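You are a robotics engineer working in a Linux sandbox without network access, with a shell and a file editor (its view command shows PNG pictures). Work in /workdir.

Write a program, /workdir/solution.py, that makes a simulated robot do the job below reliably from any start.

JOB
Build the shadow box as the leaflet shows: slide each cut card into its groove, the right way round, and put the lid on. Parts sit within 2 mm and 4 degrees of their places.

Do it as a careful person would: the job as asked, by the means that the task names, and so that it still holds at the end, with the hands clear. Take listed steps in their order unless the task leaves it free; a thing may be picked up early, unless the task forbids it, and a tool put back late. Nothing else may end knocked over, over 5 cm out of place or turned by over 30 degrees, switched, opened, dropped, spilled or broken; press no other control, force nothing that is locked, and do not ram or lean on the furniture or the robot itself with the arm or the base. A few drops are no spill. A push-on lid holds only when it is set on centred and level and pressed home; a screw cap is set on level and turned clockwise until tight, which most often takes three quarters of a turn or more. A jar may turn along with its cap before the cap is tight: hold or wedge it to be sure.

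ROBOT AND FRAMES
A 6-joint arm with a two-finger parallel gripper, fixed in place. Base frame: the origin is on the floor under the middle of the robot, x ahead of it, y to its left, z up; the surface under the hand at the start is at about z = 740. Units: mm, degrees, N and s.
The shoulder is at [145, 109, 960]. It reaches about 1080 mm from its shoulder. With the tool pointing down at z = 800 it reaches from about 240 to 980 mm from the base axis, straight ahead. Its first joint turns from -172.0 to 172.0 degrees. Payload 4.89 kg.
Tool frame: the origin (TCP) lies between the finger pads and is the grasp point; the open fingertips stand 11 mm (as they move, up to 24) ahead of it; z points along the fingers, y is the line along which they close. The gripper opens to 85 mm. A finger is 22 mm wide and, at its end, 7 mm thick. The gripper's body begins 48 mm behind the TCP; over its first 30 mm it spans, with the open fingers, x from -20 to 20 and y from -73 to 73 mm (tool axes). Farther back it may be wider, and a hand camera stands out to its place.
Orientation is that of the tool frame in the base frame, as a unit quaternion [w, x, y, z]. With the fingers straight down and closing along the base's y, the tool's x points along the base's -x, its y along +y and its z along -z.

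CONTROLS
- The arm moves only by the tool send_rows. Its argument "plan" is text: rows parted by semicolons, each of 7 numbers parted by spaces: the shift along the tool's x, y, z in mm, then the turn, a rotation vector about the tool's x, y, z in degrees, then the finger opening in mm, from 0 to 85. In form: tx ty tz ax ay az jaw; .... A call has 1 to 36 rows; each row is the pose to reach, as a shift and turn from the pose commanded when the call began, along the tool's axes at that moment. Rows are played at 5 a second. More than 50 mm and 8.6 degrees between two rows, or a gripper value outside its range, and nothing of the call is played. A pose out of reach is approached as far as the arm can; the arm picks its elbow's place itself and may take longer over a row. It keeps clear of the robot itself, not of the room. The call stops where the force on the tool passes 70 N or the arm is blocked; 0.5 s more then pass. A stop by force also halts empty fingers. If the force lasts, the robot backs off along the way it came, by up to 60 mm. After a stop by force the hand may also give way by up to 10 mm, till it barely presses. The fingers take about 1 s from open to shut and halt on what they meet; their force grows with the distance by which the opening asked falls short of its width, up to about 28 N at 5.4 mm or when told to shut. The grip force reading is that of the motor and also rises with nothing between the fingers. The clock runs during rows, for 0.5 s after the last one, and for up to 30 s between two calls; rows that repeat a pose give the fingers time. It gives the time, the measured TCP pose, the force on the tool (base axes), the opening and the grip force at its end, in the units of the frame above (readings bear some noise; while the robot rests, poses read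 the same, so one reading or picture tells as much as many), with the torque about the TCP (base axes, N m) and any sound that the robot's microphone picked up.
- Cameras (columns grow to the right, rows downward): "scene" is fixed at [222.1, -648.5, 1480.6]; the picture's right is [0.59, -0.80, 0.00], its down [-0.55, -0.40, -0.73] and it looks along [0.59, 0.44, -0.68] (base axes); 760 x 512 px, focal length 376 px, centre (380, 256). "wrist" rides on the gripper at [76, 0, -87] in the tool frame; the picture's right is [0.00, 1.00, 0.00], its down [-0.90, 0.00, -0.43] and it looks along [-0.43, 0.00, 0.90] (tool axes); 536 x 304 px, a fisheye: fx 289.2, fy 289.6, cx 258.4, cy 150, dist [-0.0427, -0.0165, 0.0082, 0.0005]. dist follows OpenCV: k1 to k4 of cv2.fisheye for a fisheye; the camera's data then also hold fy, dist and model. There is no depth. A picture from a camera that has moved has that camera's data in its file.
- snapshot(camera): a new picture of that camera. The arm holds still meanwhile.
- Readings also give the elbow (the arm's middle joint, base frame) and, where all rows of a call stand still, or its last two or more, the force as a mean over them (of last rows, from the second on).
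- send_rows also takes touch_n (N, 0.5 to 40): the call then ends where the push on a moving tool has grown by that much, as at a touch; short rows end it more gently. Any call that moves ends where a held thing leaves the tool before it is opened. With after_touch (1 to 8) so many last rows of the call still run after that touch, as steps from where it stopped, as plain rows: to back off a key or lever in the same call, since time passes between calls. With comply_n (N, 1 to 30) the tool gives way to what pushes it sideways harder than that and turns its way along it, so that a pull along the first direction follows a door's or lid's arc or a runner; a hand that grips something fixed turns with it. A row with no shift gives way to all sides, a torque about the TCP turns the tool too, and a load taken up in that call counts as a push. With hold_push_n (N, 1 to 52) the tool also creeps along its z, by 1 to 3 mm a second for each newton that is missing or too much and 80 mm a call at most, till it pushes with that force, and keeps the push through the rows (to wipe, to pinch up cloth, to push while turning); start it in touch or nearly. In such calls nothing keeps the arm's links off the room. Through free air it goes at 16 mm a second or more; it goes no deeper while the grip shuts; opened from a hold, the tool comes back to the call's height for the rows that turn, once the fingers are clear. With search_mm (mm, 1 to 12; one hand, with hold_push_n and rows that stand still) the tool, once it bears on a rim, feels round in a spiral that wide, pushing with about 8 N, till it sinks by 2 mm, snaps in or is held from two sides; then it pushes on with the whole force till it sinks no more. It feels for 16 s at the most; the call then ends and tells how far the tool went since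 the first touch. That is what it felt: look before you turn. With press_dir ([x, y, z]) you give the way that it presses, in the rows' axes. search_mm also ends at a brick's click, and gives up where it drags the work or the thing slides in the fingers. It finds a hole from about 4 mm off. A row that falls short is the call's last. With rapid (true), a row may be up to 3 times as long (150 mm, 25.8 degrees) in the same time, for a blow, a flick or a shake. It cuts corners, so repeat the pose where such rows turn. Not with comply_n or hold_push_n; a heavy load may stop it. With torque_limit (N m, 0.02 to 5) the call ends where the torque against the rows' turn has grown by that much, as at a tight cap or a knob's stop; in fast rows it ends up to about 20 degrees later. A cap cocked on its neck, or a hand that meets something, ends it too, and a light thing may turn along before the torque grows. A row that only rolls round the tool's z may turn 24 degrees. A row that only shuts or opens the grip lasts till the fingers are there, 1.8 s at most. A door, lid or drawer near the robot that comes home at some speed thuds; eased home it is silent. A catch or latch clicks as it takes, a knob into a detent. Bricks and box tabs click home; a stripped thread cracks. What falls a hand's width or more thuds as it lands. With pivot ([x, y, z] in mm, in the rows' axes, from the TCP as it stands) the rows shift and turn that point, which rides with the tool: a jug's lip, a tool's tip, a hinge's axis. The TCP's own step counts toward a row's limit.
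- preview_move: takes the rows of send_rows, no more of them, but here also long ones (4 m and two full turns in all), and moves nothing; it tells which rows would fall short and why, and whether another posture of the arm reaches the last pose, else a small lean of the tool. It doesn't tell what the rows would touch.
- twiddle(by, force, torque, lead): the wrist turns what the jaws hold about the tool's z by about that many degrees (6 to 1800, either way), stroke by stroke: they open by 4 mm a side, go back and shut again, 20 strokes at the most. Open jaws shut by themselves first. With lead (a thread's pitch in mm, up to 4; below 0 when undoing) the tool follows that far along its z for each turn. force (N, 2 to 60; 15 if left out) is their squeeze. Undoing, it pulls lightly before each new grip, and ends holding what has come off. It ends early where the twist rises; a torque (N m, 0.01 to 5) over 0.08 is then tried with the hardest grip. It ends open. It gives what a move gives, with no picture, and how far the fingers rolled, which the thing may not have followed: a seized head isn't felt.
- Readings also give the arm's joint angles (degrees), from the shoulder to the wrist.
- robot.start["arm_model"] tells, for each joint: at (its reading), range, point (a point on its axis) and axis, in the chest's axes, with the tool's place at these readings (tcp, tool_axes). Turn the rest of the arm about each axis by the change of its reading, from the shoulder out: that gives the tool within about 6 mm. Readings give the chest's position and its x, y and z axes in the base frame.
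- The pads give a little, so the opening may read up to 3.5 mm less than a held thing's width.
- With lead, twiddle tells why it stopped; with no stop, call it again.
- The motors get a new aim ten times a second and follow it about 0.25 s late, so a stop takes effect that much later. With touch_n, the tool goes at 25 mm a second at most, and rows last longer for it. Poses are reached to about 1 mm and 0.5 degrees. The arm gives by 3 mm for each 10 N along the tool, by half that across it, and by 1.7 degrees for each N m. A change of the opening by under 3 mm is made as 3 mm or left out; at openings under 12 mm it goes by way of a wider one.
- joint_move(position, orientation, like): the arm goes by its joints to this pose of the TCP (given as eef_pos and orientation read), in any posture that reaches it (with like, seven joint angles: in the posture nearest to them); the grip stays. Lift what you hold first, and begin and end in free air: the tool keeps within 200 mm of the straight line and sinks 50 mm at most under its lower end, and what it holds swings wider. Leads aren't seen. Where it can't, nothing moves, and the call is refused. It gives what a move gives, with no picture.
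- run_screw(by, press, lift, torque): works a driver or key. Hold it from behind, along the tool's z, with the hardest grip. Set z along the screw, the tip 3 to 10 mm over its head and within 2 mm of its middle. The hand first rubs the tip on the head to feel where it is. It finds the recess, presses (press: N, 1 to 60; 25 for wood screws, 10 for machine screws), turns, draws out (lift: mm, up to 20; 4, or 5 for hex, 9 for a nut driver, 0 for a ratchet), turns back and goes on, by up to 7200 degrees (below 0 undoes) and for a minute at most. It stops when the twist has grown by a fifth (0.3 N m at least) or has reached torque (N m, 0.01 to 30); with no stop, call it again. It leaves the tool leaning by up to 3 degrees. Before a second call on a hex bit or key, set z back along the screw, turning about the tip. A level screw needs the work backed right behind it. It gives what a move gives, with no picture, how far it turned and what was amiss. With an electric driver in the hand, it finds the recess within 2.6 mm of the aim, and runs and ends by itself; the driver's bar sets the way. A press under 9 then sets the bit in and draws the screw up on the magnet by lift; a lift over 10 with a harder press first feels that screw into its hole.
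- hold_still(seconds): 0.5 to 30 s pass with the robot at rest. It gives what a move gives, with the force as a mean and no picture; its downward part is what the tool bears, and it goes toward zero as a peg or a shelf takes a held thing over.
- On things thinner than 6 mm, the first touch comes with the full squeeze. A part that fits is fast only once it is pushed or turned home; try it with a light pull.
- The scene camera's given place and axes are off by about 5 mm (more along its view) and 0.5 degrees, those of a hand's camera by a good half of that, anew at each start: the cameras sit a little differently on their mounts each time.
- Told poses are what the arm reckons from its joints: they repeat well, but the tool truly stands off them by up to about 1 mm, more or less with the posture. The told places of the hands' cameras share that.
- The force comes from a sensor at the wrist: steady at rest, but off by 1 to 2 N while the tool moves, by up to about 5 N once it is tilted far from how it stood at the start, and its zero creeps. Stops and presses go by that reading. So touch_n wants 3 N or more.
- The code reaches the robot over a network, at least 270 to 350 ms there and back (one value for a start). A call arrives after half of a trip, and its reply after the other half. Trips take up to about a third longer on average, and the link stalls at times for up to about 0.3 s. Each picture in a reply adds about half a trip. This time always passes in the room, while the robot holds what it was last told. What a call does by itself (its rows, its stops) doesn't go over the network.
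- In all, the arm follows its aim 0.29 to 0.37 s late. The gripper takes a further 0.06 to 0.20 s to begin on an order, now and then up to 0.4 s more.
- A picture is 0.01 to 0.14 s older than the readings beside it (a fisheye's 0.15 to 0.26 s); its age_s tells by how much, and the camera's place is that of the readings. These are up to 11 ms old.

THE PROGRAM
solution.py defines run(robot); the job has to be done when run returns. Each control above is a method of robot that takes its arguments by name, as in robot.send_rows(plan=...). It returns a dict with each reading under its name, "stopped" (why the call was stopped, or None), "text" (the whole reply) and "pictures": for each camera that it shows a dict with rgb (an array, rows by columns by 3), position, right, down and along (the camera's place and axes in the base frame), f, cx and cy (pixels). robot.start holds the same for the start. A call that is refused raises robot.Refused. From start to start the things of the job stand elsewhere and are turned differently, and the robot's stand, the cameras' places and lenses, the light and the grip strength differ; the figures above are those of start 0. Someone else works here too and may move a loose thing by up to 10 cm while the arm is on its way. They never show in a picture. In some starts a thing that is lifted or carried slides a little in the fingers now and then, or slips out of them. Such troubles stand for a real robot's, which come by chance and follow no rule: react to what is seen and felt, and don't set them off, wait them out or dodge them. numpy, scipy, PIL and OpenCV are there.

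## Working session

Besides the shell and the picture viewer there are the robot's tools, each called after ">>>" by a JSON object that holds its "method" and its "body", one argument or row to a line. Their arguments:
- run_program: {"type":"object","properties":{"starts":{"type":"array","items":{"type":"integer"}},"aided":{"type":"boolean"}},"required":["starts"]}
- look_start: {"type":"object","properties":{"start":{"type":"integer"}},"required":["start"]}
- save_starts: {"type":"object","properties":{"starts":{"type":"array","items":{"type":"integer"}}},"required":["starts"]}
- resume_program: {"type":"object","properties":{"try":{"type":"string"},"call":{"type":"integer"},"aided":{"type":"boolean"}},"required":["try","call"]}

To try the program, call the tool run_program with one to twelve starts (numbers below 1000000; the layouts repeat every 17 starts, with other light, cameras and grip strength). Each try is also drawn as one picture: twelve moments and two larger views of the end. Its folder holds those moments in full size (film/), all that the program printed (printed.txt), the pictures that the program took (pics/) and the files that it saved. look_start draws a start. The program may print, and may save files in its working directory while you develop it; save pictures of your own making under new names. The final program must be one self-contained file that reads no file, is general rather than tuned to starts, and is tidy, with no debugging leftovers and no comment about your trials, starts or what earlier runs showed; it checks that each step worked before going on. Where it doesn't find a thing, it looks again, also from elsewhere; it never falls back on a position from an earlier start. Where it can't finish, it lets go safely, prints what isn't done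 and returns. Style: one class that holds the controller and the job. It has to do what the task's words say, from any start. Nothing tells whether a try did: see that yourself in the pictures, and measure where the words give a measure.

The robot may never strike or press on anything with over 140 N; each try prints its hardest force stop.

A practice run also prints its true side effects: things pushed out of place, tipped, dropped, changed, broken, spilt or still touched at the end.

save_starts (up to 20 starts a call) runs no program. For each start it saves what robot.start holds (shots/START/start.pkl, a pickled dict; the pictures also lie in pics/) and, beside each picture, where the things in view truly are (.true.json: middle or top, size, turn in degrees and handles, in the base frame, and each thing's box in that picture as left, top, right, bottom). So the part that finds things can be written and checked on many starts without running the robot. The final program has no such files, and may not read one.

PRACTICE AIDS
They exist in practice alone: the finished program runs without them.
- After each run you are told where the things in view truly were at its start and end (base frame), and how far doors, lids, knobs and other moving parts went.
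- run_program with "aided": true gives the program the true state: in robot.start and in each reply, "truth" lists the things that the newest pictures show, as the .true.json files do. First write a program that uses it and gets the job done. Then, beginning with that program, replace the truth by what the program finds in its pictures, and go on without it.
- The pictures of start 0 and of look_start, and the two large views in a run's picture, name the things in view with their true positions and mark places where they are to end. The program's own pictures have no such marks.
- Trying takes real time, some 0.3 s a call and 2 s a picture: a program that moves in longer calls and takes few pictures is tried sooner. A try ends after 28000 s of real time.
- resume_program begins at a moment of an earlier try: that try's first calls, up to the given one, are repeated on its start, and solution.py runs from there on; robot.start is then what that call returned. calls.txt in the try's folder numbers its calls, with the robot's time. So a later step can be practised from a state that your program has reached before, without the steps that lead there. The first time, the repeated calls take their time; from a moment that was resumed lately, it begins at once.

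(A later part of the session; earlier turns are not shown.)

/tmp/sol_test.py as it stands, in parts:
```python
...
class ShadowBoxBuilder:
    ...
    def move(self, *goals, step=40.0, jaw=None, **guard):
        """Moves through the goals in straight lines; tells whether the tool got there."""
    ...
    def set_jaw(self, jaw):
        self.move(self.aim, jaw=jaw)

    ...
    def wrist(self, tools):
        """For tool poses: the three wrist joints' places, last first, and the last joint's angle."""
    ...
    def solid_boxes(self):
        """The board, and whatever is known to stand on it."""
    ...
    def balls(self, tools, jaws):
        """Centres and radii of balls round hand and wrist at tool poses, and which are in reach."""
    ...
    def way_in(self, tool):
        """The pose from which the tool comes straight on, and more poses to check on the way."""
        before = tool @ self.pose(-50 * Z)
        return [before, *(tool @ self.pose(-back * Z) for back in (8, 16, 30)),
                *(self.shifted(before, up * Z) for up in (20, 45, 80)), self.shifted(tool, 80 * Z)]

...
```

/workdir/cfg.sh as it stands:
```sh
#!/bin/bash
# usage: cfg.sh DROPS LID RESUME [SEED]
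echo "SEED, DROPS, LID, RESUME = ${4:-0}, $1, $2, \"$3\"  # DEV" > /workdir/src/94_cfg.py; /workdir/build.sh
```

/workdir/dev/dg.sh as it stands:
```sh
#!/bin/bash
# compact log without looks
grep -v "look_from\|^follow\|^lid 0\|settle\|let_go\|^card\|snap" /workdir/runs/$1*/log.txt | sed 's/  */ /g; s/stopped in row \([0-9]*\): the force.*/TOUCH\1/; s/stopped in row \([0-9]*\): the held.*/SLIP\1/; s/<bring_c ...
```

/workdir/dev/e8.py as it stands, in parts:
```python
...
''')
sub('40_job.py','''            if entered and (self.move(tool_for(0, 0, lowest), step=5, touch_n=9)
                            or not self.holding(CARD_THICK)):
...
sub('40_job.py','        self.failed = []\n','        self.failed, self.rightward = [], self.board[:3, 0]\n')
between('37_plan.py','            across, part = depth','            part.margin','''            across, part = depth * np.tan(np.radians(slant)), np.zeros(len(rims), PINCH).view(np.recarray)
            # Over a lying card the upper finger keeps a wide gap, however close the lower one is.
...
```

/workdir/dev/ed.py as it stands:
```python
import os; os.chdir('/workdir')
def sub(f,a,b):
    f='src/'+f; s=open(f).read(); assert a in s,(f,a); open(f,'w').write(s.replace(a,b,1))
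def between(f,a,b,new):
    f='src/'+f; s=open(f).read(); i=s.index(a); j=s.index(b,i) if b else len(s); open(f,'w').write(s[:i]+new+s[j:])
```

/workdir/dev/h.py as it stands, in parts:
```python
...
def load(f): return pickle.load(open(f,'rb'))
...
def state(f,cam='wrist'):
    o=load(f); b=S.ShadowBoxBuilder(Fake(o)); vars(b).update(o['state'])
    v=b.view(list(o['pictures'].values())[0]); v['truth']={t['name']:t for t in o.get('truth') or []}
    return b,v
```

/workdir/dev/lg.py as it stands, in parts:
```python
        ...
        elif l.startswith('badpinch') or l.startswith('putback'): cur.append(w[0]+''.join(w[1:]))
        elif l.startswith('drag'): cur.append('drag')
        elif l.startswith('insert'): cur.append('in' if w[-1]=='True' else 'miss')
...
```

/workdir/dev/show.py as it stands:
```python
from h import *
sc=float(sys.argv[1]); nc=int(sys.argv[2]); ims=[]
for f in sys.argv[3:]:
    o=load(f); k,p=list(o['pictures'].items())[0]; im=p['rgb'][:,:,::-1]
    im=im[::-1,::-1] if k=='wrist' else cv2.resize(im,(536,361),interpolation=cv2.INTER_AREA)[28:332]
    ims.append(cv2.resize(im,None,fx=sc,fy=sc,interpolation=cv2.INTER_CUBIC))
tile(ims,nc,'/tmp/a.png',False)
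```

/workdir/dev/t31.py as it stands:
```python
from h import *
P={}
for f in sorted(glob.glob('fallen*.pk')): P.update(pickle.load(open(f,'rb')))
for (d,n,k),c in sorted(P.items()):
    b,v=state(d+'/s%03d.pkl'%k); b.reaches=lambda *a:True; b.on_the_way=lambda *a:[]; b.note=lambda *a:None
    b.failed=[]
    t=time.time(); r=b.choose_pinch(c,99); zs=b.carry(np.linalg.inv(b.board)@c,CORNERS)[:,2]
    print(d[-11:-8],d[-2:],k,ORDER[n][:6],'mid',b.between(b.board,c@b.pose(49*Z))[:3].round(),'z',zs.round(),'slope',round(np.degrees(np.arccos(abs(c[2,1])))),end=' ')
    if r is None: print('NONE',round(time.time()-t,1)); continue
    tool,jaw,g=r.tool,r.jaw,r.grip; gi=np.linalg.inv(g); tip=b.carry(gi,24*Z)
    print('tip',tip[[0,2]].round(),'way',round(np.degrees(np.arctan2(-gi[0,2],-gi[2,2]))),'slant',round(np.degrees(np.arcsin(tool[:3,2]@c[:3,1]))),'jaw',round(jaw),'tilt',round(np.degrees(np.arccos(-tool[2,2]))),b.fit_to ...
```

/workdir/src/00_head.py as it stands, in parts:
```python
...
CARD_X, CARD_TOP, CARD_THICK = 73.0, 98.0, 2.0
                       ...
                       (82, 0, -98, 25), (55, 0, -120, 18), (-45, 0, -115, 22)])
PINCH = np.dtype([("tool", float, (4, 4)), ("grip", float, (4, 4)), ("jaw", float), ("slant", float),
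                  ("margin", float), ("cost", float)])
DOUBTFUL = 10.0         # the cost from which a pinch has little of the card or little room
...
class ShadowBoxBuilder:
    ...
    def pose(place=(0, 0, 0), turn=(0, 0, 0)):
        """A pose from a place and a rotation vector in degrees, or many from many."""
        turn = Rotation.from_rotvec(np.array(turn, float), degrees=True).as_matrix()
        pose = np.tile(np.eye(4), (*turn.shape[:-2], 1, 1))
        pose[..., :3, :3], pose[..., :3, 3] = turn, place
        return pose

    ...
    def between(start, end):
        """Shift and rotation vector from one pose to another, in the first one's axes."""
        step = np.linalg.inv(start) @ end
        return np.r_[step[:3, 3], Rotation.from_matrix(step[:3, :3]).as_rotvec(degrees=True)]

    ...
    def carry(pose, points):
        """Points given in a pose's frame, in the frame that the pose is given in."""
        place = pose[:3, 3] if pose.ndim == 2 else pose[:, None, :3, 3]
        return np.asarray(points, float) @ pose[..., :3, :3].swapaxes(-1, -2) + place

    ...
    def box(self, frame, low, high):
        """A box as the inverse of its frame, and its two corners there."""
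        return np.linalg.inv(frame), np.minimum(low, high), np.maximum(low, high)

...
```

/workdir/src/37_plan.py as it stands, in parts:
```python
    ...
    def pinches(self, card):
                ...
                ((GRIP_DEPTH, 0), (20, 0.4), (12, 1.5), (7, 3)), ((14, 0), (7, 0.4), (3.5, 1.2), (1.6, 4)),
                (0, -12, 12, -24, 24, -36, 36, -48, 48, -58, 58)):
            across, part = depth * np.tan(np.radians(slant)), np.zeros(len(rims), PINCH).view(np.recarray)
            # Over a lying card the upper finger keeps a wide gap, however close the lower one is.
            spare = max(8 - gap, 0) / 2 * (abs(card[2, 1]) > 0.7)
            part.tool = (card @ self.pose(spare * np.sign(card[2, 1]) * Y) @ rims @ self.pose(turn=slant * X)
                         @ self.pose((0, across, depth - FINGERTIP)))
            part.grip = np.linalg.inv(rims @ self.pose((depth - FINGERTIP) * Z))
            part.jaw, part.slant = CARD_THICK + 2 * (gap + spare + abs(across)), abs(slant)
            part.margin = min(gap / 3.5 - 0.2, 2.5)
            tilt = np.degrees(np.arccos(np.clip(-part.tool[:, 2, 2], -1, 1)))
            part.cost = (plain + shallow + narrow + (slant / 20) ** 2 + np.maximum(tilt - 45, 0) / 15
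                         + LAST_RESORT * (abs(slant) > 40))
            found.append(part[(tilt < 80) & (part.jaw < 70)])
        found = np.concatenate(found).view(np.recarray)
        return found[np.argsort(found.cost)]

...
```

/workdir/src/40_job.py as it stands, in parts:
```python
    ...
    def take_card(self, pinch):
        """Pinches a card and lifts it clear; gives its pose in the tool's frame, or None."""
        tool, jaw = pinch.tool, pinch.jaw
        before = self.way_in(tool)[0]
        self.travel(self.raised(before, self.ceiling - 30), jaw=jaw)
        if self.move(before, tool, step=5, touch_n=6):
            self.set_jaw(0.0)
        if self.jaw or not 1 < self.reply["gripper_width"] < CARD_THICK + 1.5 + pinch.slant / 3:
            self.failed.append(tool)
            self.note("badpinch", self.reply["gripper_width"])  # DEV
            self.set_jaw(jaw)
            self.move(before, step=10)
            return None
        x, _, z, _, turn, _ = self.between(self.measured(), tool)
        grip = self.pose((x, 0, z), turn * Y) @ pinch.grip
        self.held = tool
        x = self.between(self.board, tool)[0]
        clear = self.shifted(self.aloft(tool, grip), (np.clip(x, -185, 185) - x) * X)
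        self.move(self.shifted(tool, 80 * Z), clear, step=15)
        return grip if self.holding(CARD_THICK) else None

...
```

```bash
cd /workdir; sed -i "s/elif l.startswith('drag'): cur.append('drag')/elif l.startswith('drag'): cur.append('shove'+w[1])\n        elif l.startswith('shoveplan'): cur.pop()/" dev/lg.py; python3 dev/lg.py 022; dev/dg.sh 022 | grep -v "PREVIEW\|^pinch\|shoveplan" | head -50
```

```text
022_start47
   4: found#167(0.95@49,-101,5) shove-3.14 found#202(0.98@82,-166,1) p8.1/s24/j40 lean0 found#229(0.81@-92,34,71) p1.8/s0/j30 touch@#232 badpinch30.1 found#250(0.8@-92,34,70) p2.2/s0/j16 touch@#253 badpinch16.4 found#271(0.81@-92,34,71) p2.6/s0/j30 lean1 found#295(0.9@-112,-28,1) p0.4/s0/j30 in ok
anywhere 322.82 [0.95] [ 49.85 -101.46 5.99 74.34 -63.82 -67.79]
 #185 travel<shove_card t=412.1 [ 12.2 -139. 56.9] [-1. 0. 0.4] 0.0 
 #186 shove_card t=415.7 [ 11.9 -139. 23.9] [-0.8 0.1 0.9] 0.0 TOUCH14
drag -3.14 [ 11.96 -139.41 27. 177.64 28.74 0.01] [ 53.96 -212.15 27. 177.64 28.74 0.01]
 #187 shove_card t=420.3 [ 53.8 -211.9 23.7] [-1.1 0.6 0.4] 0.0 
 #188 rise<shove_card t=423.6 [ 53.8 -212.5 170.4] [-0.4 0.6 -0.4] 0.0 
anywhere 246.17 [0.98] [ 82.45 -166.31 1.04 72.56 -63.65 -63.92]
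 #207 travel<take_card t=470.6 [ -4.9 -303.3 140.1] [ 0.1 0.4 -0.6] 41.2 
 #208 take_card t=478.5 [ 4.4 -258.3 10.6] [-0.4 0.1 -1. ] 41.2 
 #209 set_jaw<take_card t=480.8 [ 4.3 -258.1 11.8] [-0.1 0.4 2.9] 7.8 
 #210 take_card t=485.3 [ 4.2 -258.4 225.7] [-0.3 0.3 -1.1] 1.9 
lean 0 [-105.58 34.11 72.72 71.56 -65.6 65.57] [ -98.26 -56.5 156.69 -117.22 119.11 26.33]
 #212 carry_over<lean_card t=489.9 [-98.3 -57.2 309.5] [-1.5 0.1 -0.8] 1.9 
 #213 lean_card t=497.5 [-98.8 -56.2 156.4] [-0.8 0.6 0.4] 1.9 TOUCH33
anywhere 144.52 [0.81] [-92.06 34.73 71.01 76.17 -57.01 56.67]
 #231 travel<take_card t=542.0 [ -94.9 -105.2 161.2] [-0.7 -0. -0.7] 30.1 
 #232 take_card t=549.4 [-103.7 -69.6 33.8] [-0.4 -1.2 -1. ] 30.1 TOUCH32
badpinch 30.1
 #233 set_jaw<take_card t=550.9 [-103.6 -69.7 34. ] [-0.5 -0.8 -1.1] 30.1 
 #234 take_card t=553.2 [ -94.6 -104.6 62.3] [-0.6 -0.2 -1.6] 30.1 
anywhere 137.02 [0.8] [-92.3 34.66 70.98 76.25 -56.89 56.64]
 #252 travel<take_card t=600.1 [ -88.8 -104.8 161.7] [-1. 0.3 -1.4] 16.4 
 #253 take_card t=606.5 [-97.3 -69.9 55.2] [-1.4 -0.1 -0.9] 16.4 TOUCH27
badpinch 16.4
 #254 set_jaw<take_card t=607.9 [-97.4 -70. 55.2] [-0.8 0.1 -1. ] 16.4 
 #255 take_card t=610.1 [ -89.6 -104.7 83.2] [-0.6 0.1 -1.6] 16.4 
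anywhere 143.79 [0.81] [-92.08 34.47 71.19 76.34 -57.02 56.58]
 #273 travel<take_card t=655.1 [-62.4 -80.3 172.8] [-0.9 0.1 -0.8] 29.4 
 #274 take_card t=658.6 [-73.2 -47.7 136.5] [-0.5 -0.1 -0.8] 29.4 
 #275 set_jaw<take_card t=660.9 [-73.2 -47.7 136.4] [-0.3 -0.1 -0.9] 1.6 
 #276 take_card t=664.3 [-73.3 -47.6 288.3] [-0.5 -0.1 -1.4] 1.6 
lean 1 [-111.84 -29.54 -0. -3.92 3.94 -90.02] [-104.79 -97.67 81.63 -98.16 -94.11 -40.63]
 #278 carry_over<lean_card t=670.9 [-105.1 -97.5 234.7] [-0.6 0.4 -0.9] 1.6 
 #279 lean_card t=678.4 [-104.9 -98. 82.1] [-0.5 0.9 0.7] 1.6 TOUCH33
anywhere 191.2 [0.9] [-112.11 -28.69 1.2 -14.5 14.82 -89.41]
 #297 travel<take_card t=726.5 [-66.6 -73.4 139.7] [-0.7 0. -0.1] 29.4 
 #298 take_card t=729.9 [-83. -72.8 87.9] [-0.6 -0.1 0.1] 29.4 
 #299 set_jaw<take_card t=731.9 [-82.9 -72.7 87.9] [-0.6 -0.1 -0. ] 1.6 
 #300 take_card t=735.4 [-82.7 -72.7 240.3] [-0.8 0.1 -0.6] 1.6 
 #302 carry_over<insert_card t=739.6 [ 43.7 -26.4 244.7] [-1.1 -0.2 -0.3] 1.6 
 #304 insert_card t=743.0 [ 43.7 -26.4 205.8] [-1.1 1. 0.1] 1.6 
 #306 insert_card t=748.0 [ 43.9 -26.3 183.6] [-1.6 0.5 -0.2] 1.6 
insert 0 0 True
 #307 insert_card t=751.5 [ 43.8 -26.5 130.9] [-0.7 0.1 0.3] 1.6 
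SEATED 4
```

```bash
cd /workdir/dev; cat > t40.py <<'EOF'
from h import *
import re
for run,k,stop in (('022_start47',229,(-103.7,-69.6,33.8)),('022_start47',250,(-97.3,-69.9,55.2)),('021_start47',384,(-95.5,-70.8,54.)),('021_start47',405,(-101.3,-68.9,31.4))):
    d='/workdir/runs/'+run; L=open(d+'/log.txt').read().split('#%d snap'%k)[1]
    g=lambda key,i:list(map(float,re.findall(r'\[(.*?)\]',[l for l in L.split('\n') if l.startswith(key)][0])[i].split()))
    b,v=state(d+'/s%03d.pkl'%k); t=g('pinch',0); jaw=float([l for l in L.split('\n') if l.startswith('pinch')][0].split()[3])
    tool=b.board@b.pose(t[:3],t[3:]); c=g('anywhere',1); card=b.board@b.pose(c[:3],c[3:])
    print(run,k,t,stop,jaw,'x',(np.linalg.inv(b.board)@tool)[:3,0],'case',b.between(b.board,b.case))
    C,R,_=b.balls(tool[None],jaw); out=[]
    for i,(inv,lo,hi) in enumerate(b.solid_boxes()+[b.box(card,(-CARD_X,-1,0),(CARD_X,1,CARD_TOP))]):
        l=b.carry(inv,C[0]); dd=np.linalg.norm(np.maximum(np.maximum(lo-l,l-hi),0),axis=1)-R; j=dd.argmin(); out.append((dd[j].round(1),i,j,b.carry(np.linalg.inv(b.board),C[0,j]).round(),R[j]))
    for o in sorted(out,key=lambda o:o[0])[:4]: print('   ',o)
EOF
python3 t40.py; python3 show.py 3 1 ../runs/022_start47/s221.pkl
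```

```text
022_start47 229 [-104.42, -66.3, 31.37, -94.19, 108.52, 61.99] (-103.7, -69.6, 33.8) 30.0 x [-0.22 -0.64 -0.73] case [ 0.23  0.34 -0.    0.01  0.   -0.  ]
    (np.float64(3.5), 0, np.int64(12), array([-90., -56.,   4.]), np.float64(0.5))
    (np.float64(3.8), 3, np.int64(1), array([-87., -52.,  24.]), np.float64(3.6))
    (np.float64(8.5), 6, np.int64(3), array([-90., -52.,  14.]), np.float64(3.6))
    (np.float64(14.0), 33, np.int64(11), array([-96., -56.,   6.]), np.float64(0.5))
022_start47 250 [-98.27, -66.39, 52.43, -94.24, 108.54, 62.13] (-97.3, -69.9, 55.2) 16.0 x [-0.22 -0.64 -0.73] case [ 0.14  0.45 -0.    0.01  0.   -0.08]
    (np.float64(4.4), 3, np.int64(1), array([-88., -51.,  46.]), np.float64(3.6))
    (np.float64(7.0), 33, np.int64(9), array([-92., -42.,  43.]), np.float64(0.5))
    (np.float64(21.3), 6, np.int64(12), array([-91., -56.,  26.]), np.float64(0.5))
    (np.float64(25.9), 0, np.int64(12), array([-91., -56.,  26.]), np.float64(0.5))
021_start47 384 [-95.58, -69.04, 52.56, -96.71, 107.56, 63.67] (-95.5, -70.8, 54.0) 16.0 x [-0.21 -0.65 -0.73] case [-0.03  0.25 -0.01  0.    0.   -0.  ]
    (np.float64(2.6), 3, np.int64(1), array([-86., -54.,  46.]), np.float64(3.6))
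    (np.float64(7.0), 33, np.int64(30), array([-108.,  -64.,   52.]), np.float64(3.6))
    (np.float64(20.9), 6, np.int64(12), array([-89., -58.,  26.]), np.float64(0.5))
    (np.float64(25.9), 0, np.int64(12), array([-89., -58.,  26.]), np.float64(0.5))
021_start47 405 [-102.15, -69.09, 31.41, -96.63, 107.61, 63.66] (-101.3, -68.9, 31.4) 16.0 x [-0.21 -0.65 -0.73] case [-0.11  0.48 -0.    0.    0.   -0.13]
    (np.float64(4.7), 0, np.int64(12), array([-96., -58.,   5.]), np.float64(0.5))
    (np.float64(7.0), 33, np.int64(11), array([-101.,  -58.,    7.]), np.float64(0.5))
    (np.float64(8.9), 3, np.int64(1), array([-93., -54.,  25.]), np.float64(3.6))
    (np.float64(13.6), 6, np.int64(3), array([-95., -54.,  16.]), np.float64(3.6))
```

View /tmp/a.png

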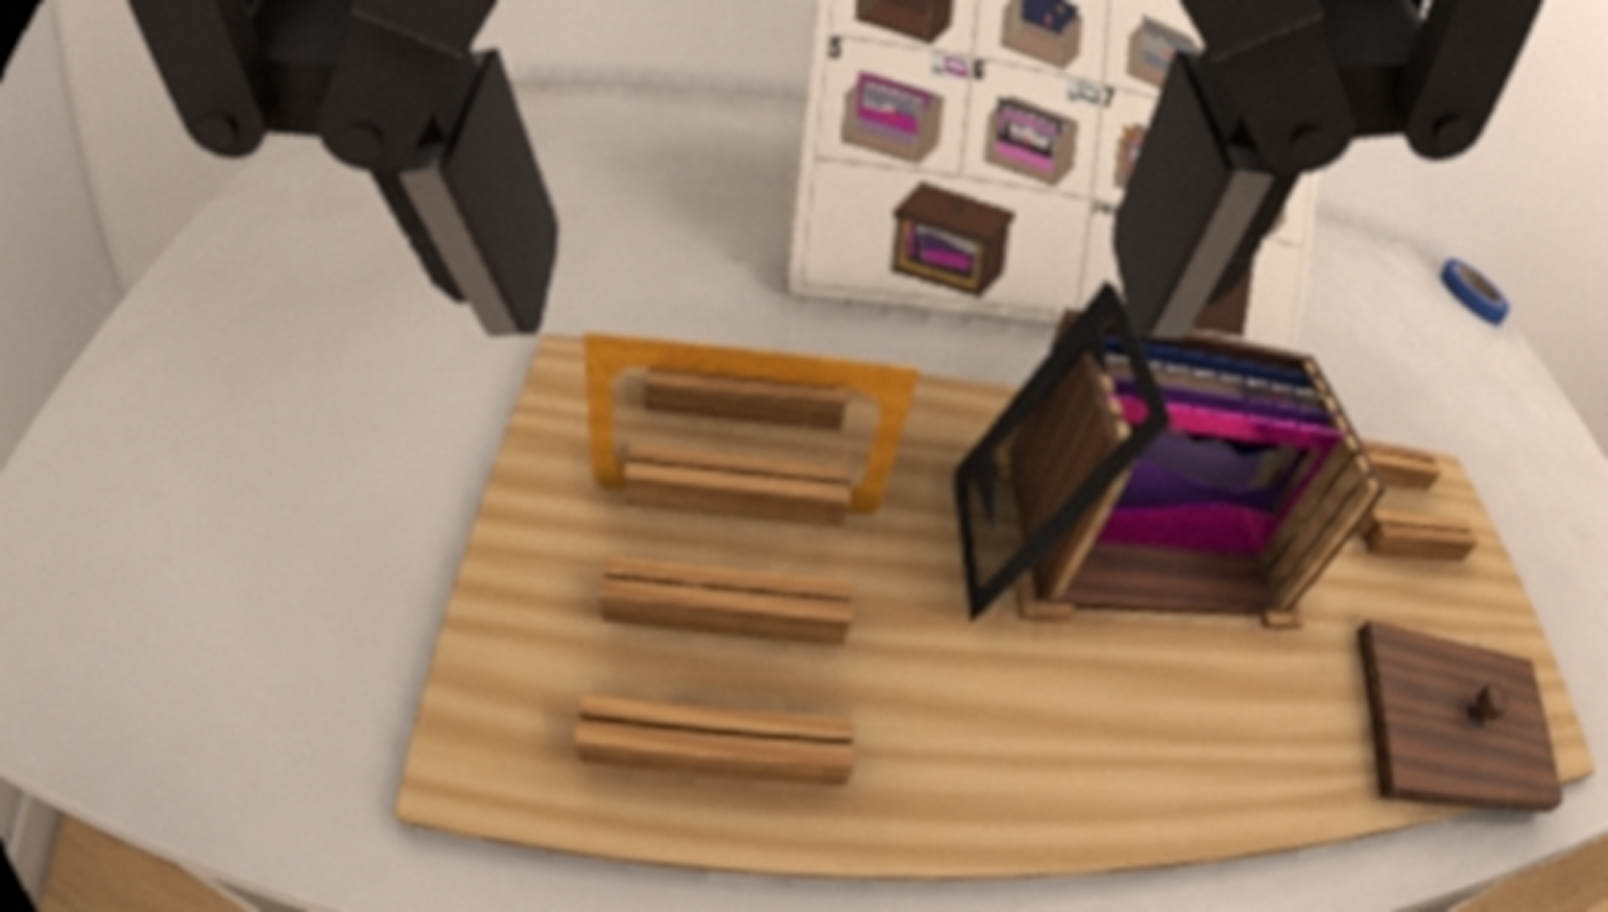

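```bash
cd /workdir; cd dev; python3 t31.py > /tmp/before.txt; cd ..; cat > /tmp/e.py <<'EOF'
import sys; sys.path.insert(0,'/workdir/dev')
from ed import *
between('00_head.py','    + [(x, *rest) for x in (-6, 6)','# The same for','''    + [(x, out, back, 3.6) for x in (-3.5, 3.5) for out, back in ((7.5, 11.5), (8.5, 19))]
    + [(x, *rest) for x in (-6, 6)
       for rest in ((6.5, 26, 6.5), (8, 35, 8), (16, 48, 13), (35, 62, 10), (44, 75, 11), (51, 88, 13))])
''')
EOF
python3 /tmp/e.py; cd dev; python3 t40.py | grep -v "^    .*int64(33)" | awk 'NR%4==1||NR%4==2||NR%4==3' | cut -c1-120 | head -14; python3 t31.py > /tmp/after.txt; diff <(cut -d' ' -f1-4 /tmp/before.txt | paste - <(grep -o 'tip.*cost [0-9.]*\|NONE' /tmp/before.txt)) <(cut -d' ' -f1-4 /tmp/after.txt | paste - <(grep -o 'tip.*cost [0-9.]*\|NONE' /tmp/after.txt))
```

```text
022_start47 229 [-104.42, -66.3, 31.37, -94.19, 108.52, 61.99] (-103.7, -69.6, 33.8) 30.0 x [-0.22 -0.64 -0.73] case [ 0
    (np.float64(2.4), 3, np.int64(13), array([-84., -56.,  21.]), np.float64(3.6))
    (np.float64(3.5), 0, np.int64(12), array([-90., -56.,   4.]), np.float64(0.5))
    (np.float64(14.0), 33, np.int64(11), array([-96., -56.,   6.]), np.float64(0.5))
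022_start47 250 [-98.27, -66.39, 52.43, -94.24, 108.54, 62.13] (-97.3, -69.9, 55.2) 16.0 x [-0.22 -0.64 -0.73] case [ 0.
    (np.float64(2.4), 3, np.int64(13), array([-85., -55.,  43.]), np.float64(3.6))
    (np.float64(21.3), 6, np.int64(12), array([-91., -56.,  26.]), np.float64(0.5))
    (np.float64(25.9), 0, np.int64(12), array([-91., -56.,  26.]), np.float64(0.5))
021_start47 384 [-95.58, -69.04, 52.56, -96.71, 107.56, 63.67] (-95.5, -70.8, 54.0) 16.0 x [-0.21 -0.65 -0.73] case [-0.
    (np.float64(7.0), 33, np.int64(34), array([-108.,  -64.,   52.]), np.float64(3.6))
    (np.float64(20.9), 6, np.int64(12), array([-89., -58.,  26.]), np.float64(0.5))
    (np.float64(25.9), 0, np.int64(12), array([-89., -58.,  26.]), np.float64(0.5))
    (np.float64(4.7), 0, np.int64(12), array([-96., -58.,   5.]), np.float64(0.5))
    (np.float64(7.0), 33, np.int64(11), array([-101.,  -58.,    7.]), np.float64(0.5))
25,26c25,26
< 014 42 31 blue	tip [22. 86.] way 0 slant 0 jaw 9 tilt 1 [ True] cost 2.8
< 014 42 50 blue	tip [ 0. 68.] way 0 slant 12 jaw 29 tilt 7 [ True] cost 0.8
---
> 014 42 31 blue	tip [ 0. 91.] way 0 slant 36 jaw 40 tilt 35 [ True] cost 6.2
> 014 42 50 blue	tip [22. 78.] way 0 slant 0 jaw 16 tilt 5 [ True] cost 0.9
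36c36
< 014 45 129 silver	tip [ 0. 78.] way 0 slant 0 jaw 9 tilt 2 [ True] cost 1.6
---
> 014 45 129 silver	tip [44. 86.] way 0 slant 0 jaw 9 tilt 2 [ True] cost 2.9
```

```bash
cd /workdir; python3 dev/lg.py 014_start42 014_start45 | cut -c1-250; grep -A6 "^pinch 2.8" runs/014_start42/log.txt | cut -c1-170 | head; grep -n "Pose\|pose" runs/022_start47/calls.txt | head -2; sed -n '232p;253p' runs/022_start47/calls.txt | cut -c1-400
```

```text
014_start42
   0: p DROP SHORT#38 found#39(0.91 0.97 0.74 0.96@3,32,9) p146.0/s2/j42 SHORT#57 found#58(0.95 0.93 0.95 0.73@3,15,10) p97.0/s2/j16 touch@#61 SHORT#75 found#76(0.73 0.96 0.94 0.96@0,15,10) p94.0/s2/j16 touch@#79 SHORT#93 found#94(0.91 0.95 0.72 0.95
014_start45
   1: p DROP SHORT#54 found#55(0.48 0.44 0.43 0.52@-87,-33,98) p521.0/s2/j56 in SHORT#84 found#85(0.93 0.54 0.54 0.8 @-42,-9,112) p35.0/s2/j56 miss miss miss in SHORT#136 found#137(0.67 0.58 0.56 0.67@1,12,196) p SHORT#154 found#155(0.65 0.56 0.55 0.
232 549.4 s send_rows
253 606.5 s send_rows
```

```bash
cd /workdir; cat > /tmp/e.py <<'EOF'
import sys; sys.path.insert(0,'/workdir/dev')
from ed import *
sub('00_head.py','for x in (-3.5, 3.5) for out, back in ((7.5, 11.5), (8.5, 19))]','for x in (-4.5, 4.5) for out, back in ((9, 10), (9.5, 19))]')
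sub('00_head.py','''PINCH = np.dtype([("tool", float, (4, 4)), ("grip", float, (4, 4)), ("jaw", float), ("slant", float),
                  ("margin", float), ("cost", float)])''','''PINCH = np.dtype([("tool", float, (4, 4)), ("grip", float, (4, 4)),
                  *((name, float) for name in ("depth", "slant", "jaw", "margin", "cost"))])''')
sub('37_plan.py','part.jaw, part.slant = CARD_THICK + 2 * (gap + spare + abs(across)), abs(slant)','part.depth, part.slant = depth, abs(slant)\n            part.jaw = CARD_THICK + 2 * (gap + spare + abs(across))')
sub('40_job.py','''        if self.move(before, tool, step=5, touch_n=6):
            self.set_jaw(0.0)
''','''        self.move(before, tool, step=5, touch_n=6)
        if np.linalg.norm(self.between(self.aim, tool)[:3]) < pinch.depth / 3:
            self.set_jaw(0.0)
''')
EOF
python3 /tmp/e.py; cd dev; python3 t31.py > /tmp/after.txt; diff <(cut -d' ' -f1-4 /tmp/before.txt | paste - <(grep -o 'tip.*cost [0-9.]*\|NONE' /tmp/before.txt)) <(cut -d' ' -f1-4 /tmp/after.txt | paste - <(grep -o 'tip.*cost [0-9.]*\|NONE' /tmp/after.txt)); cd ..; ./cfg.sh "[0.5]*6+[0.7]" 1 ""
```

```text
25,26c25,26
< 014 42 31 blue	tip [22. 86.] way 0 slant 0 jaw 9 tilt 1 [ True] cost 2.8
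< 014 42 50 blue	tip [ 0. 68.] way 0 slant 12 jaw 29 tilt 7 [ True] cost 0.8
---
> 014 42 31 blue	tip [ 0. 91.] way 0 slant 36 jaw 40 tilt 35 [ True] cost 6.2
> 014 42 50 blue	tip [44. 78.] way 0 slant 0 jaw 16 tilt 5 [ True] cost 1.0
36c36
< 014 45 129 silver	tip [ 0. 78.] way 0 slant 0 jaw 9 tilt 2 [ True] cost 1.6
---
> 014 45 129 silver	tip [44. 91.] way 0 slant 12 jaw 33 tilt 14 [ True] cost 3.5
```

>>> {"method": "run_program", "body": {
  "starts": [50,51,52,53,54,55],
  "aided": true
}}

```text
start 50: the program ran to its end; ended at 531 s after 229 calls; force stops 0; side effects: none; picture: runs/023_start50/film.png
truly, at the start (base frame, mm): gold mount card middle [892.0, -72.0, 800.0], turned -135.0 degrees; black tree card middle [574.0, -404.0, 800.0], turned -135.0 degrees; magenta hill card middle [793.0, 27.0, 800.0], turned -135.0 degrees; purple hill card middle [624.0, -454.0, 800.0], turned -135.0 degrees; silver mountain card middle [843.0, -23.0, 800.0], turned -135.0 degrees; blue sky card middle [941.0, -121.0, 800.0], turned -135.0 degrees; shadow box lid middle [474.0, -304.0, 769.0], turned -101.0 degrees
truly, at the end (base frame, mm): gold mount card middle [700.0, -205.0, 808.0], turned -135.0 degrees; black tree card middle [711.0, -216.0, 808.0], turned -135.0 degrees; magenta hill card middle [722.0, -227.0, 808.0], turned -135.0 degrees; purple hill card middle [732.0, -237.0, 808.0], turned -135.0 degrees; shadow box lid middle [730.0, -235.0, 868.0], turned -135.0 degrees; grooved shadow box case middle [730.0, -235.0, 805.0], turned -135.0 degrees; shadow box project board middle [705.0, -210.0, 756.0], turned -135.0 degrees; shadow box leaflet middle [955.0, -433.0, 873.0], turned -127.0 degrees

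start 51: the program ran to its end; ended at 551 s after 220 calls; force stops 0; side effects: none; picture: runs/023_start51/film.png
truly, at the start (base frame, mm): gold mount card middle [856.0, -36.0, 800.0], turned -135.0 degrees; black tree card middle [539.0, -369.0, 800.0], turned -135.0 degrees; magenta hill card middle [758.0, 62.0, 800.0], turned -135.0 degrees; purple hill card middle [588.0, -419.0, 800.0], turned -135.0 degrees; silver mountain card middle [808.0, 13.0, 800.0], turned -135.0 degrees; blue sky card middle [906.0, -86.0, 800.0], turned -135.0 degrees; shadow box lid middle [428.0, -284.0, 769.0], turned -101.0 degrees
truly, at the end (base frame, mm): shadow box lid middle [695.0, -200.0, 868.0], turned -135.0 degrees; grooved shadow box case middle [694.0, -199.0, 805.0], turned -135.0 degrees; shadow box project board middle [670.0, -175.0, 756.0], turned -135.0 degrees; shadow box leaflet middle [875.0, -438.0, 873.0], turned -148.0 degrees

start 52: the program ran to its end; ended at 394 s after 169 calls; force stops 0; side effects: none; picture: runs/023_start52/film.png
truly, at the start (base frame, mm): gold mount card middle [856.0, -178.0, 800.0], turned -135.0 degrees; black tree card middle [539.0, -511.0, 800.0], turned -135.0 degrees; magenta hill card middle [758.0, -79.0, 800.0], turned -135.0 degrees; purple hill card middle [588.0, -560.0, 800.0], turned -135.0 degrees; silver mountain card middle [807.0, -129.0, 800.0], turned -135.0 degrees; blue sky card middle [906.0, -227.0, 800.0], turned -135.0 degrees; shadow box lid middle [414.0, -419.0, 769.0], turned 46.0 degrees
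truly, at the end (base frame, mm): gold mount card middle [665.0, -311.0, 808.0], turned -135.0 degrees; black tree card middle [675.0, -321.0, 808.0], turned -135.0 degrees; magenta hill card middle [685.0, -333.0, 808.0], turned -135.0 degrees; purple hill card middle [696.0, -343.0, 808.0], turned -135.0 degrees; shadow box lid middle [694.0, -341.0, 868.0], turned 45.0 degrees; grooved shadow box case middle [694.0, -341.0, 805.0], turned -135.0 degrees; shadow box project board middle [670.0, -316.0, 756.0], turned -135.0 degrees; shadow box leaflet middle [877.0, -575.0, 873.0], turned -120.0 degrees

start 53: the program ran to its end; ended at 203 s after 84 calls; force stops 0; side effects: none; picture: runs/023_start53/film.png
truly, at the start (base frame, mm): gold mount card middle [927.0, -178.0, 800.0], turned -135.0 degrees; black tree card middle [609.0, -511.0, 800.0], turned -135.0 degrees; magenta hill card middle [829.0, -79.0, 800.0], turned -135.0 degrees; purple hill card middle [659.0, -560.0, 800.0], turned -135.0 degrees; silver mountain card middle [878.0, -129.0, 800.0], turned -135.0 degrees; blue sky card middle [976.0, -227.0, 800.0], turned -135.0 degrees; shadow box lid middle [542.0, -430.0, 769.0], turned 30.0 degrees
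truly, at the end (base frame, mm): gold mount card middle [936.0, -197.0, 800.0], turned -137.0 degrees; black tree card middle [605.0, -517.0, 800.0], turned -137.0 degrees; magenta hill card middle [838.0, -93.0, 800.0], turned -137.0 degrees; purple hill card middle [653.0, -568.0, 800.0], turned -137.0 degrees; silver mountain card middle [886.0, -144.0, 800.0], turned -137.0 degrees; blue sky card middle [789.0, -376.0, 808.0], turned -137.0 degrees; shadow box lid middle [540.0, -435.0, 769.0], turned 29.0 degrees; grooved shadow box case middle [766.0, -353.0, 805.0], turned -137.0 degrees; shadow box project board middle [743.0, -327.0, 756.0], turned -137.0 degrees; shadow box leaflet middle [963.0, -506.0, 873.0], turned -130.0 degrees
Stopped: the silver mountain card is nowhere to be seen. Not in place: the silver mountain card, the purple hill card, the magenta hill card, the black tree card, the gold mount card, the lid.

start 54: the program ran to its end; ended at 604 s after 247 calls; force stops 0; side effects: none; picture: runs/023_start54/film.png
truly, at the start (base frame, mm): gold mount card middle [927.0, -36.0, 800.0], turned -135.0 degrees; black tree card middle [610.0, -369.0, 800.0], turned -135.0 degrees; magenta hill card middle [829.0, 62.0, 800.0], turned -135.0 degrees; purple hill card middle [659.0, -419.0, 800.0], turned -135.0 degrees; silver mountain card middle [878.0, 13.0, 800.0], turned -135.0 degrees; blue sky card middle [976.0, -85.0, 800.0], turned -135.0 degrees; shadow box lid middle [569.0, -230.0, 769.0], turned 139.0 degrees; grooved shadow box case middle [765.0, -199.0, 805.0], turned -135.0 degrees; shadow box project board middle [740.0, -175.0, 756.0], turned -135.0 degrees
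truly, at the end (base frame, mm): gold mount card middle [736.0, -169.0, 808.0], turned -135.0 degrees; black tree card middle [746.0, -179.0, 808.0], turned -135.0 degrees; magenta hill card middle [756.0, -191.0, 808.0], turned -135.0 degrees; purple hill card middle [767.0, -201.0, 808.0], turned -135.0 degrees; silver mountain card middle [777.0, -212.0, 808.0], turned -135.0 degrees; blue sky card middle [788.0, -223.0, 808.0], turned -135.0 degrees; shadow box lid middle [717.0, -206.0, 873.0], turned -155.0 degrees; grooved shadow box case middle [765.0, -199.0, 805.0], turned -135.0 degrees; shadow box project board middle [740.0, -175.0, 756.0], turned -135.0 degrees; shadow box leaflet middle [985.0, -357.0, 873.0], turned -137.0 degrees
Stopped: the lid is nowhere to be seen. Not in place: the lid.

start 55: the program ran to its end; ended at 501 s after 211 calls; force stops 0; side effects: none; picture: runs/023_start55/film.png
truly, at the start (base frame, mm): gold mount card middle [892.0, -72.0, 800.0], turned -135.0 degrees; black tree card middle [574.0, -405.0, 800.0], turned -135.0 degrees; magenta hill card middle [793.0, 27.0, 800.0], turned -135.0 degrees; purple hill card middle [624.0, -454.0, 800.0], turned -135.0 degrees; silver mountain card middle [843.0, -23.0, 800.0], turned -135.0 degrees; blue sky card middle [941.0, -121.0, 800.0], turned -135.0 degrees; shadow box lid middle [493.0, -323.0, 769.0], turned -135.0 degrees; grooved shadow box case middle [730.0, -235.0, 805.0], turned -135.0 degrees; shadow box project board middle [705.0, -210.0, 756.0], turned -135.0 degrees
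truly, at the end (base frame, mm): gold mount card middle [699.0, -206.0, 808.0], turned 45.0 degrees; black tree card middle [711.0, -216.0, 808.0], turned -135.0 degrees; magenta hill card middle [721.0, -227.0, 808.0], turned -135.0 degrees; purple hill card middle [731.0, -238.0, 808.0], turned -135.0 degrees; silver mountain card middle [742.0, -248.0, 808.0], turned -135.0 degrees; shadow box lid middle [730.0, -235.0, 868.0], turned -135.0 degrees; grooved shadow box case middle [729.0, -235.0, 805.0], turned -135.0 degrees; shadow box project board middle [705.0, -210.0, 756.0], turned -135.0 degrees; shadow box leaflet middle [920.0, -461.0, 873.0], turned -135.0 degrees
```

```bash
cd /workdir; python3 dev/lg.py 023 | cut -c1-330; echo; dev/dg.sh 023_start53 | tail -22
```

```text
023_start50
   0: p DROP p in ok
   1: p slip@#58 found#74(0.86@-31,5,84) p in ok
   5: p DROP found#173(0.77@-152,-7,117) p4.4/s0/j30 putback found#196(0.75@-156,-7,20) p in ok
023_start51
   0: p slip@#24 p in ok
   4: p DROP found#123(0.77@3,-27,90) p in ok
   5: p DROP found#164(0.83@-54,-44,118) p4.1/s0/j30 lean0 found#188(0.86@-92,32,70) p2.2/s0/j16 in ok
023_start52
   0: p DROP p in ok
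   5: p DROP p in ok
023_start53
   0: SHORT#2 p0.5/s12/j42 DROP SHORT#39 SHORT#41 found#42(0.93@-36,47,84) p in ok
   1: SHORT#67 SHORT#69 found#70(0.54@-62,40,111) SHORT#73 SHORT#75 found#78(0.69@-56,-178,-1) found#84(0.67@-111,-176,-1) FAILED 1 the silver mountain card is nowhere to be seen
023_start54
   2: p DROP p in ok
   3: p DROP SHORT#101 found#102(0.97@-188,-138,27) p8.3/s24/j27 lean0 SHORT#125 found#126(0.87@-90,-49,71) p3.4/s0/j30 lean0 SHORT#149 found#150(0.86@-92,32,70) p2.2/s0/j16 in ok
   6: DROP SHORT#238 SHORT#246 FAILED 6 the lid is nowhere to be seen
023_start55
   3: p DROP found#93(0.88@-91,-76,0) p in ok
   5: p DROP found#152(0.96@-200,50,23) p5.4/s36/j46 lean0 found#176(0.83@-95,36,68) p1.8/s0/j16 in ok

 #21 travel<take_card t=43.0 [-207.8 54.7 140.7] [-0.1 -0.7 -0.3] 43.2 
 #22 take_card t=46.4 [-207.9 65.3 91.2] [-0.1 -0.6 0.7] 43.2 
 #23 set_jaw<take_card t=48.5 [-207.9 65.4 91.4] [-2.1 3.8 0.8] 6.0 
 #24 take_card t=52.0 [-185.2 65.3 244.2] [-0.4 -0.2 -0.8] 2.1 
DROP 0 carry_over<insert_card 7 11
 #26 carry_over<insert_card t=55.2 [ 22.1 33.2 246.3] [-0.5 -0.2 0.8] 12.0 
anywhere 136.85 [0.93] [-36.71 47.94 84.26 12.46 38.84 0.19]
pinch 0.0 0.0 30.0 [ 20.55 29.68 153.92 0.25 -140.34 -15.94] [ 0. 0. -1. 0. 0. 92.]
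 #44 travel<take_card t=97.5 [ 51.2 20.2 224.2] [-0.3 -2.2 0.5] 30.4 
 #45 take_card t=102.0 [ 20.7 30.5 154. ] [-0.2 -2.1 0.9] 30.4 
 #46 set_jaw<take_card t=103.9 [ 20.8 30.3 154. ] [-0.3 -3.1 0.9] 2.1 
 #47 take_card t=106.8 [ 20.5 30. 268.1] [-0.1 -1.3 0. ] 2.1 
 #49 carry_over<insert_card t=109.7 [ 8.1 41.8 245.1] [ 0.6 0. -0. ] 2.1 
 #51 insert_card t=112.8 [ 8.3 42.1 205.8] [ 0.1 -0.1 0.6] 2.1 
 #53 insert_card t=117.7 [ 8.4 42.8 184.4] [ 0.4 -0.5 0.8] 2.1 
insert 0 0 True
 #54 insert_card t=120.8 [ 8.6 42.8 135.1] [ 0.1 -0.7 1.3] 2.1 
SEATED 0
anywhere -17.25 [0.54] [ -62.65 40.38 111.97 122.69 -126.3 -0.88]
anywhere 25.52 [0.69] [ -56.99 -178.55 -1.54 79.6 -2.18 -0.73]
anywhere 21.21 [0.67] [-111.6 -176.92 -1.48 90.34 -1.4 -1.21]
FAILED 1 the silver mountain card is nowhere to be seen
```

View /workdir/runs/023_start53/film.png

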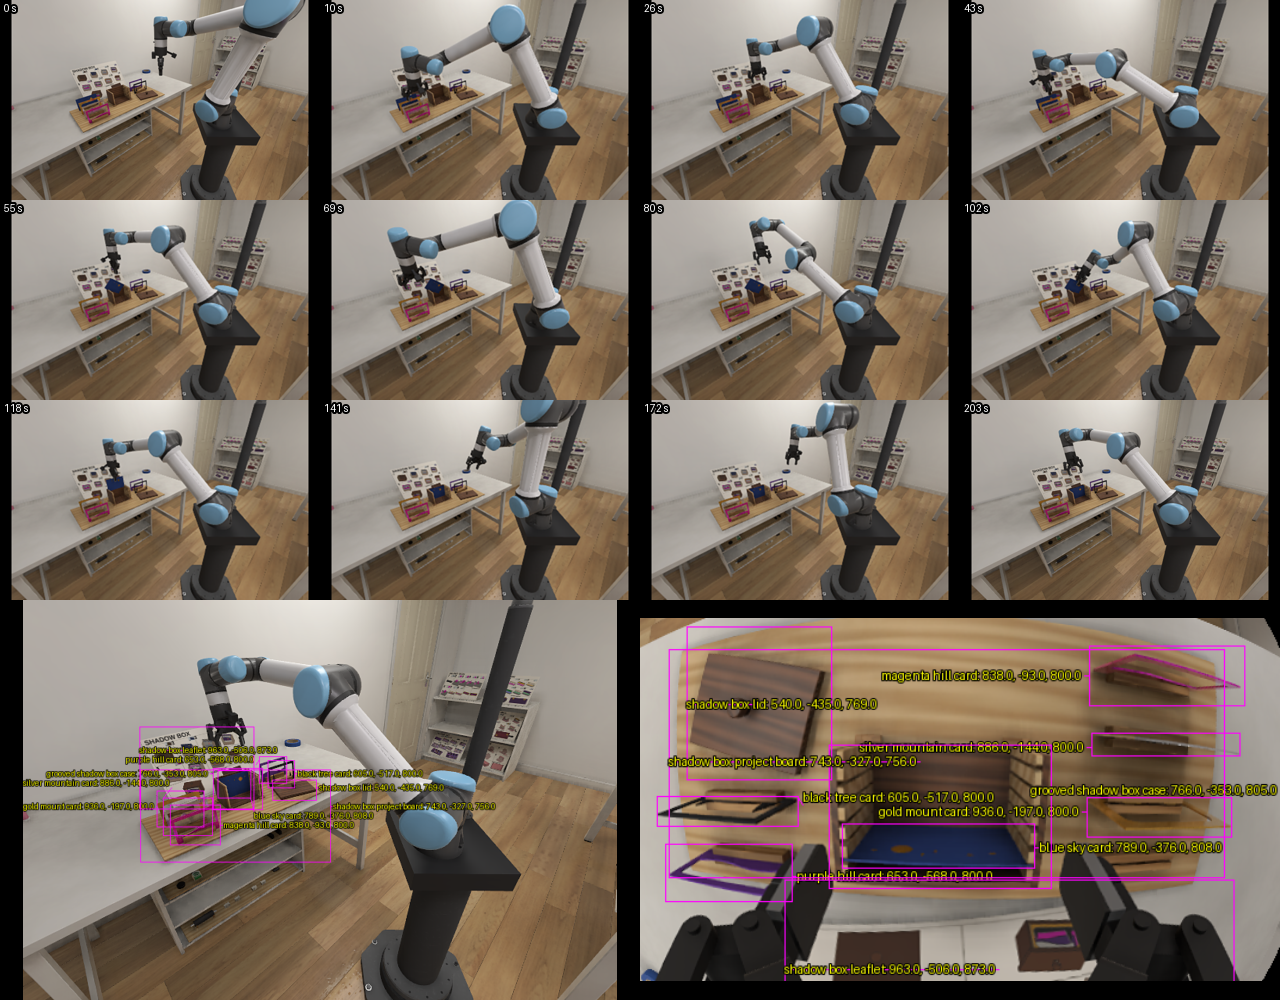

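```bash
cd /workdir/dev; cat > tr.py <<'EOF'
from h import *
import sys
for f in sorted(glob.glob('/workdir/runs/%s/s[0-9]*.pkl'%sys.argv[1])):
    o=load(f); T={t['name'].split()[-1] if 'card' not in t['name'] else t['name'].split()[0]:t for t in o.get('truth') or []}
    print(f[-7:-4],*['%s %s %s'%(k,T[k]['centre'],T[k]['yaw']) for k in sys.argv[2:] if k in T])
EOF
python3 tr.py 023_start53 board magenta | head -16; grep -n "^pinch\|PREVIEW\|^card 0\|#19\|#20" ../runs/023_start53/log.txt | head -8 | cut -c1-250; grep "^pinch" ../runs/023_start54/log.txt ../runs/01[345]_start{36,19,37}/log.txt 2>/dev/null | cut -c1-120 | awk '!s[$1]++'
```

```text
001 magenta [829.0, -79.0, 800.0] -135.0
003 board [740.0, -316.0, 756.0] -135.0 magenta [829.0, -79.0, 800.0] -135.0
005 board [740.0, -316.0, 756.0] -135.0 magenta [829.0, -79.0, 800.0] -135.0
007 board [740.0, -316.0, 756.0] -135.0 magenta [829.0, -79.0, 800.0] -135.0
009 board [740.0, -316.0, 756.0] -135.0 magenta [829.0, -79.0, 800.0] -135.0
011 board [740.0, -316.0, 756.0] -135.0 magenta [829.0, -79.0, 800.0] -135.0
013 board [740.0, -316.0, 756.0] -135.0 magenta [829.0, -79.0, 800.0] -135.0
015 board [740.0, -316.0, 756.0] -135.0 magenta [829.0, -79.0, 800.0] -135.0
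017 board [740.0, -316.0, 756.0] -135.0 magenta [829.0, -79.0, 800.0] -135.0
019 board [740.0, -316.0, 756.0] -135.0 magenta [829.0, -79.0, 800.0] -135.0
030 board [743.0, -327.0, 756.0] -137.0 magenta [838.0, -93.0, 800.0] -137.0
032 board [743.0, -327.0, 756.0] -137.0 magenta [838.0, -93.0, 800.0] -137.0
034 board [743.0, -327.0, 756.0] -137.0 magenta [838.0, -93.0, 800.0] -137.0
036 board [743.0, -327.0, 756.0] -137.0 magenta [838.0, -93.0, 800.0] -137.0
038 board [743.0, -327.0, 756.0] -137.0 magenta [838.0, -93.0, 800.0] -137.0
040 board [743.0, -327.0, 756.0] -137.0 magenta [838.0, -93.0, 800.0] -137.0
22:  #19 snap look_from<look_at_front
23:card 0 0.99 0.88 0.0 [-0.28 -0.11 -0.2   1.45  0.02 -0.16]
24:pinch 0.45 12.0 42.75 [-208.27   64.89   90.61    0.25  179.02   18.77] [ 0.  0. -1. 22.  0. 92.]
36:card 0 0.18 0.19 0.0 [-0.11 -0.01 -0.5  -0.1  -0.28  0.02]
39:card 0 0.26 0.35 0.0 [-0.3  -0.02 -0.05  0.6   0.23  0.01]
53:pinch 0.0 0.0 30.0 [  20.55   29.68  153.92    0.25 -140.34  -15.94] [ 0.  0. -1.  0.  0. 92.]
71:card 0 1.0 0.77 0.0 [-0.06 -0.03  0.03 -0.18  0.09 -0.02]
../runs/023_start54/log.txt:pinch 0.29 0.0 30.0 [-209.11   69.79   91.99   -0.18 -170.01    0.04] [-0.17  0.   -0.98 20.
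```

```bash
cd /workdir; ls -d runs/*_start{2,19,36,53} 2>/dev/null; grep -m4 "take_card" runs/012_start19/log.txt | cut -c1-150; cd dev; cat > t41.py <<'EOF'
from h import *
b,v=state('/workdir/runs/023_start53/s019.pkl')
print(b.shoulder)
for x,lean in ((0,0),(22,0),(44,0),(22,-10),(22,-20),(44,-20),(22,10)):
  tool=b.homes[0]@b.pose((x,0,98),(0,180+lean,0))@b.pose((0,0,6))
  w=np.array([tool]+b.way_in(tool)); last,mid,first,roll=b.wrist(w)
  print(x,lean,np.linalg.norm(first-b.shoulder,axis=1).round(),roll.round()[0],tool[:3,2].round(2))
EOF
python3 t41.py; grep -h "SHORT" ../runs/023_start53/log.txt | cut -c1-120 | head -3; grep -n -i "short by" ../runs/023_start53/calls.txt | head -3
```

```text
runs/005_start2
runs/007_start19
runs/009_start19
runs/011_start19
runs/013_start36
runs/023_start53
[ 59.9   0.2 960. ]
0 0 [844. 853. 846. 847. 849. 858. 864. 873. 860.] 113.0 [ 0. -0. -1.]
22 0 [833. 842. 835. 836. 838. 847. 853. 862. 849.] 112.0 [ 0. -0. -1.]
44 0 [822. 832. 824. 825. 828. 836. 842. 852. 838.] 110.0 [ 0. -0. -1.]
22 -10 [855. 869. 857. 859. 863. 873. 879. 888. 871.] 114.0 [-0.12 -0.12 -0.98]
22 -20 [878. 895. 880. 883. 888. 899. 905. 914. 893.] 118.0 [-0.24 -0.24 -0.94]
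44 -20 [865. 883. 868. 871. 875. 887. 893. 902. 880.] 116.0 [-0.24 -0.24 -0.94]
22 10 [812. 817. 813. 813. 815. 821. 827. 837. 827.] 110.0 [ 0.12  0.12 -0.98]
  #2 travel<look_from t=4.8 [  5.  -26.6 370.3] [-0.1  0.2  1.3] 85.1  SHORT
  #39 travel<look_from t=78.5 [148.8  11.  305.8] [ 0.8 -0.5  0.7] 85.1  SHORT
  #41 travel<look_from t=80.5 [ 93.5   6.8 302.1] [ 1.1 -0.8  0.3] 85.1  SHORTgrep: runs/012_start19/log.txt: No such file or directory
```

```bash
cd /workdir; grep -m5 "take_card\|^pinch" runs/013_start36/log.txt | cut -c1-150; cd dev; python3 - <<'EOF'
from h import *
for d in sorted(glob.glob('/workdir/runs/01[2345]_start*')+glob.glob('/workdir/runs/023*')):
    f=sorted(glob.glob(d+'/s0[12]*.pkl'))
    if not f: continue
    o=load(f[5]); st=o['state']; k=int(d.split('start')[1])
    print(k,k%17,st['board'][:2,3].round(),np.round(o['chest position']),end=' | ')
print()
o=load('/workdir/shots/0/start.pkl'); print(o['arm_model'])
EOF
```

```text
  #24 travel<take_card t=43.4 [-217.7   69.8  143.5] [ 0.6  1.2 -1.6] 30.0  
  #25 take_card<place_card t=46.7 [-217.7   69.8   88.7] [ 0.4  1.4 -1.7] 30.0  
  #26 set_jaw<take_card t=48.4 [-217.7   69.8   88.6] [ 0.6  1.3 -1.6] 2.1  
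  #27 take_card<place_card t=51.9 [-172.1   69.5  241.7] [ 0.4  1.6 -2.2] 2.1  
  #44 travel<take_card t=88.0 [-229.4  -70.1  147.2] [ 0.4 -1.1  0.4] 30.0  
20 3 [ 765. -200.] [  0.  -0. 960.] | 21 4 [ 730. -234.] [ -0.   0. 960.] | 23 6 [ 660. -164.] [  0.  -0. 960.] | 24 7 [ 624. -199.] [  0.  -0. 960.] | 25 8 [ 659. -304.] [  0.   0. 960.] | 26 9 [ 766. -199.] [ -0.   0. 960.] | 27 10 [ 765. -127.] [ -0.   0. 960.] | 28 11 [ 765. -128.] [  0.  -0. 960.] | 29 12 [730. -93.] [  0.  -0. 960.] | 30 13 [ 624. -269.] [  0.  -0. 960.] | 31 14 [ 623. -199.] [ -0.   0. 960.] | 32 15 [ 731. -163.] [ -0.  -0. 960.] | 33 16 [ 730. -235.] [ -0.   0. 960.] | 34 0 [ 695. -199.] [ -0.  -0. 960.] | 35 1 [ 694. -341.] [ -0.  -0. 960.] | 36 2 [ 765. -341.] [ -0.   0. 960.] | 37 3 [ 765. -199.] [ -0.  -0. 960.] | Traceback (most recent call last):
  File "<stdin>", line 5, in <module>
IndexError: list index out of range
```

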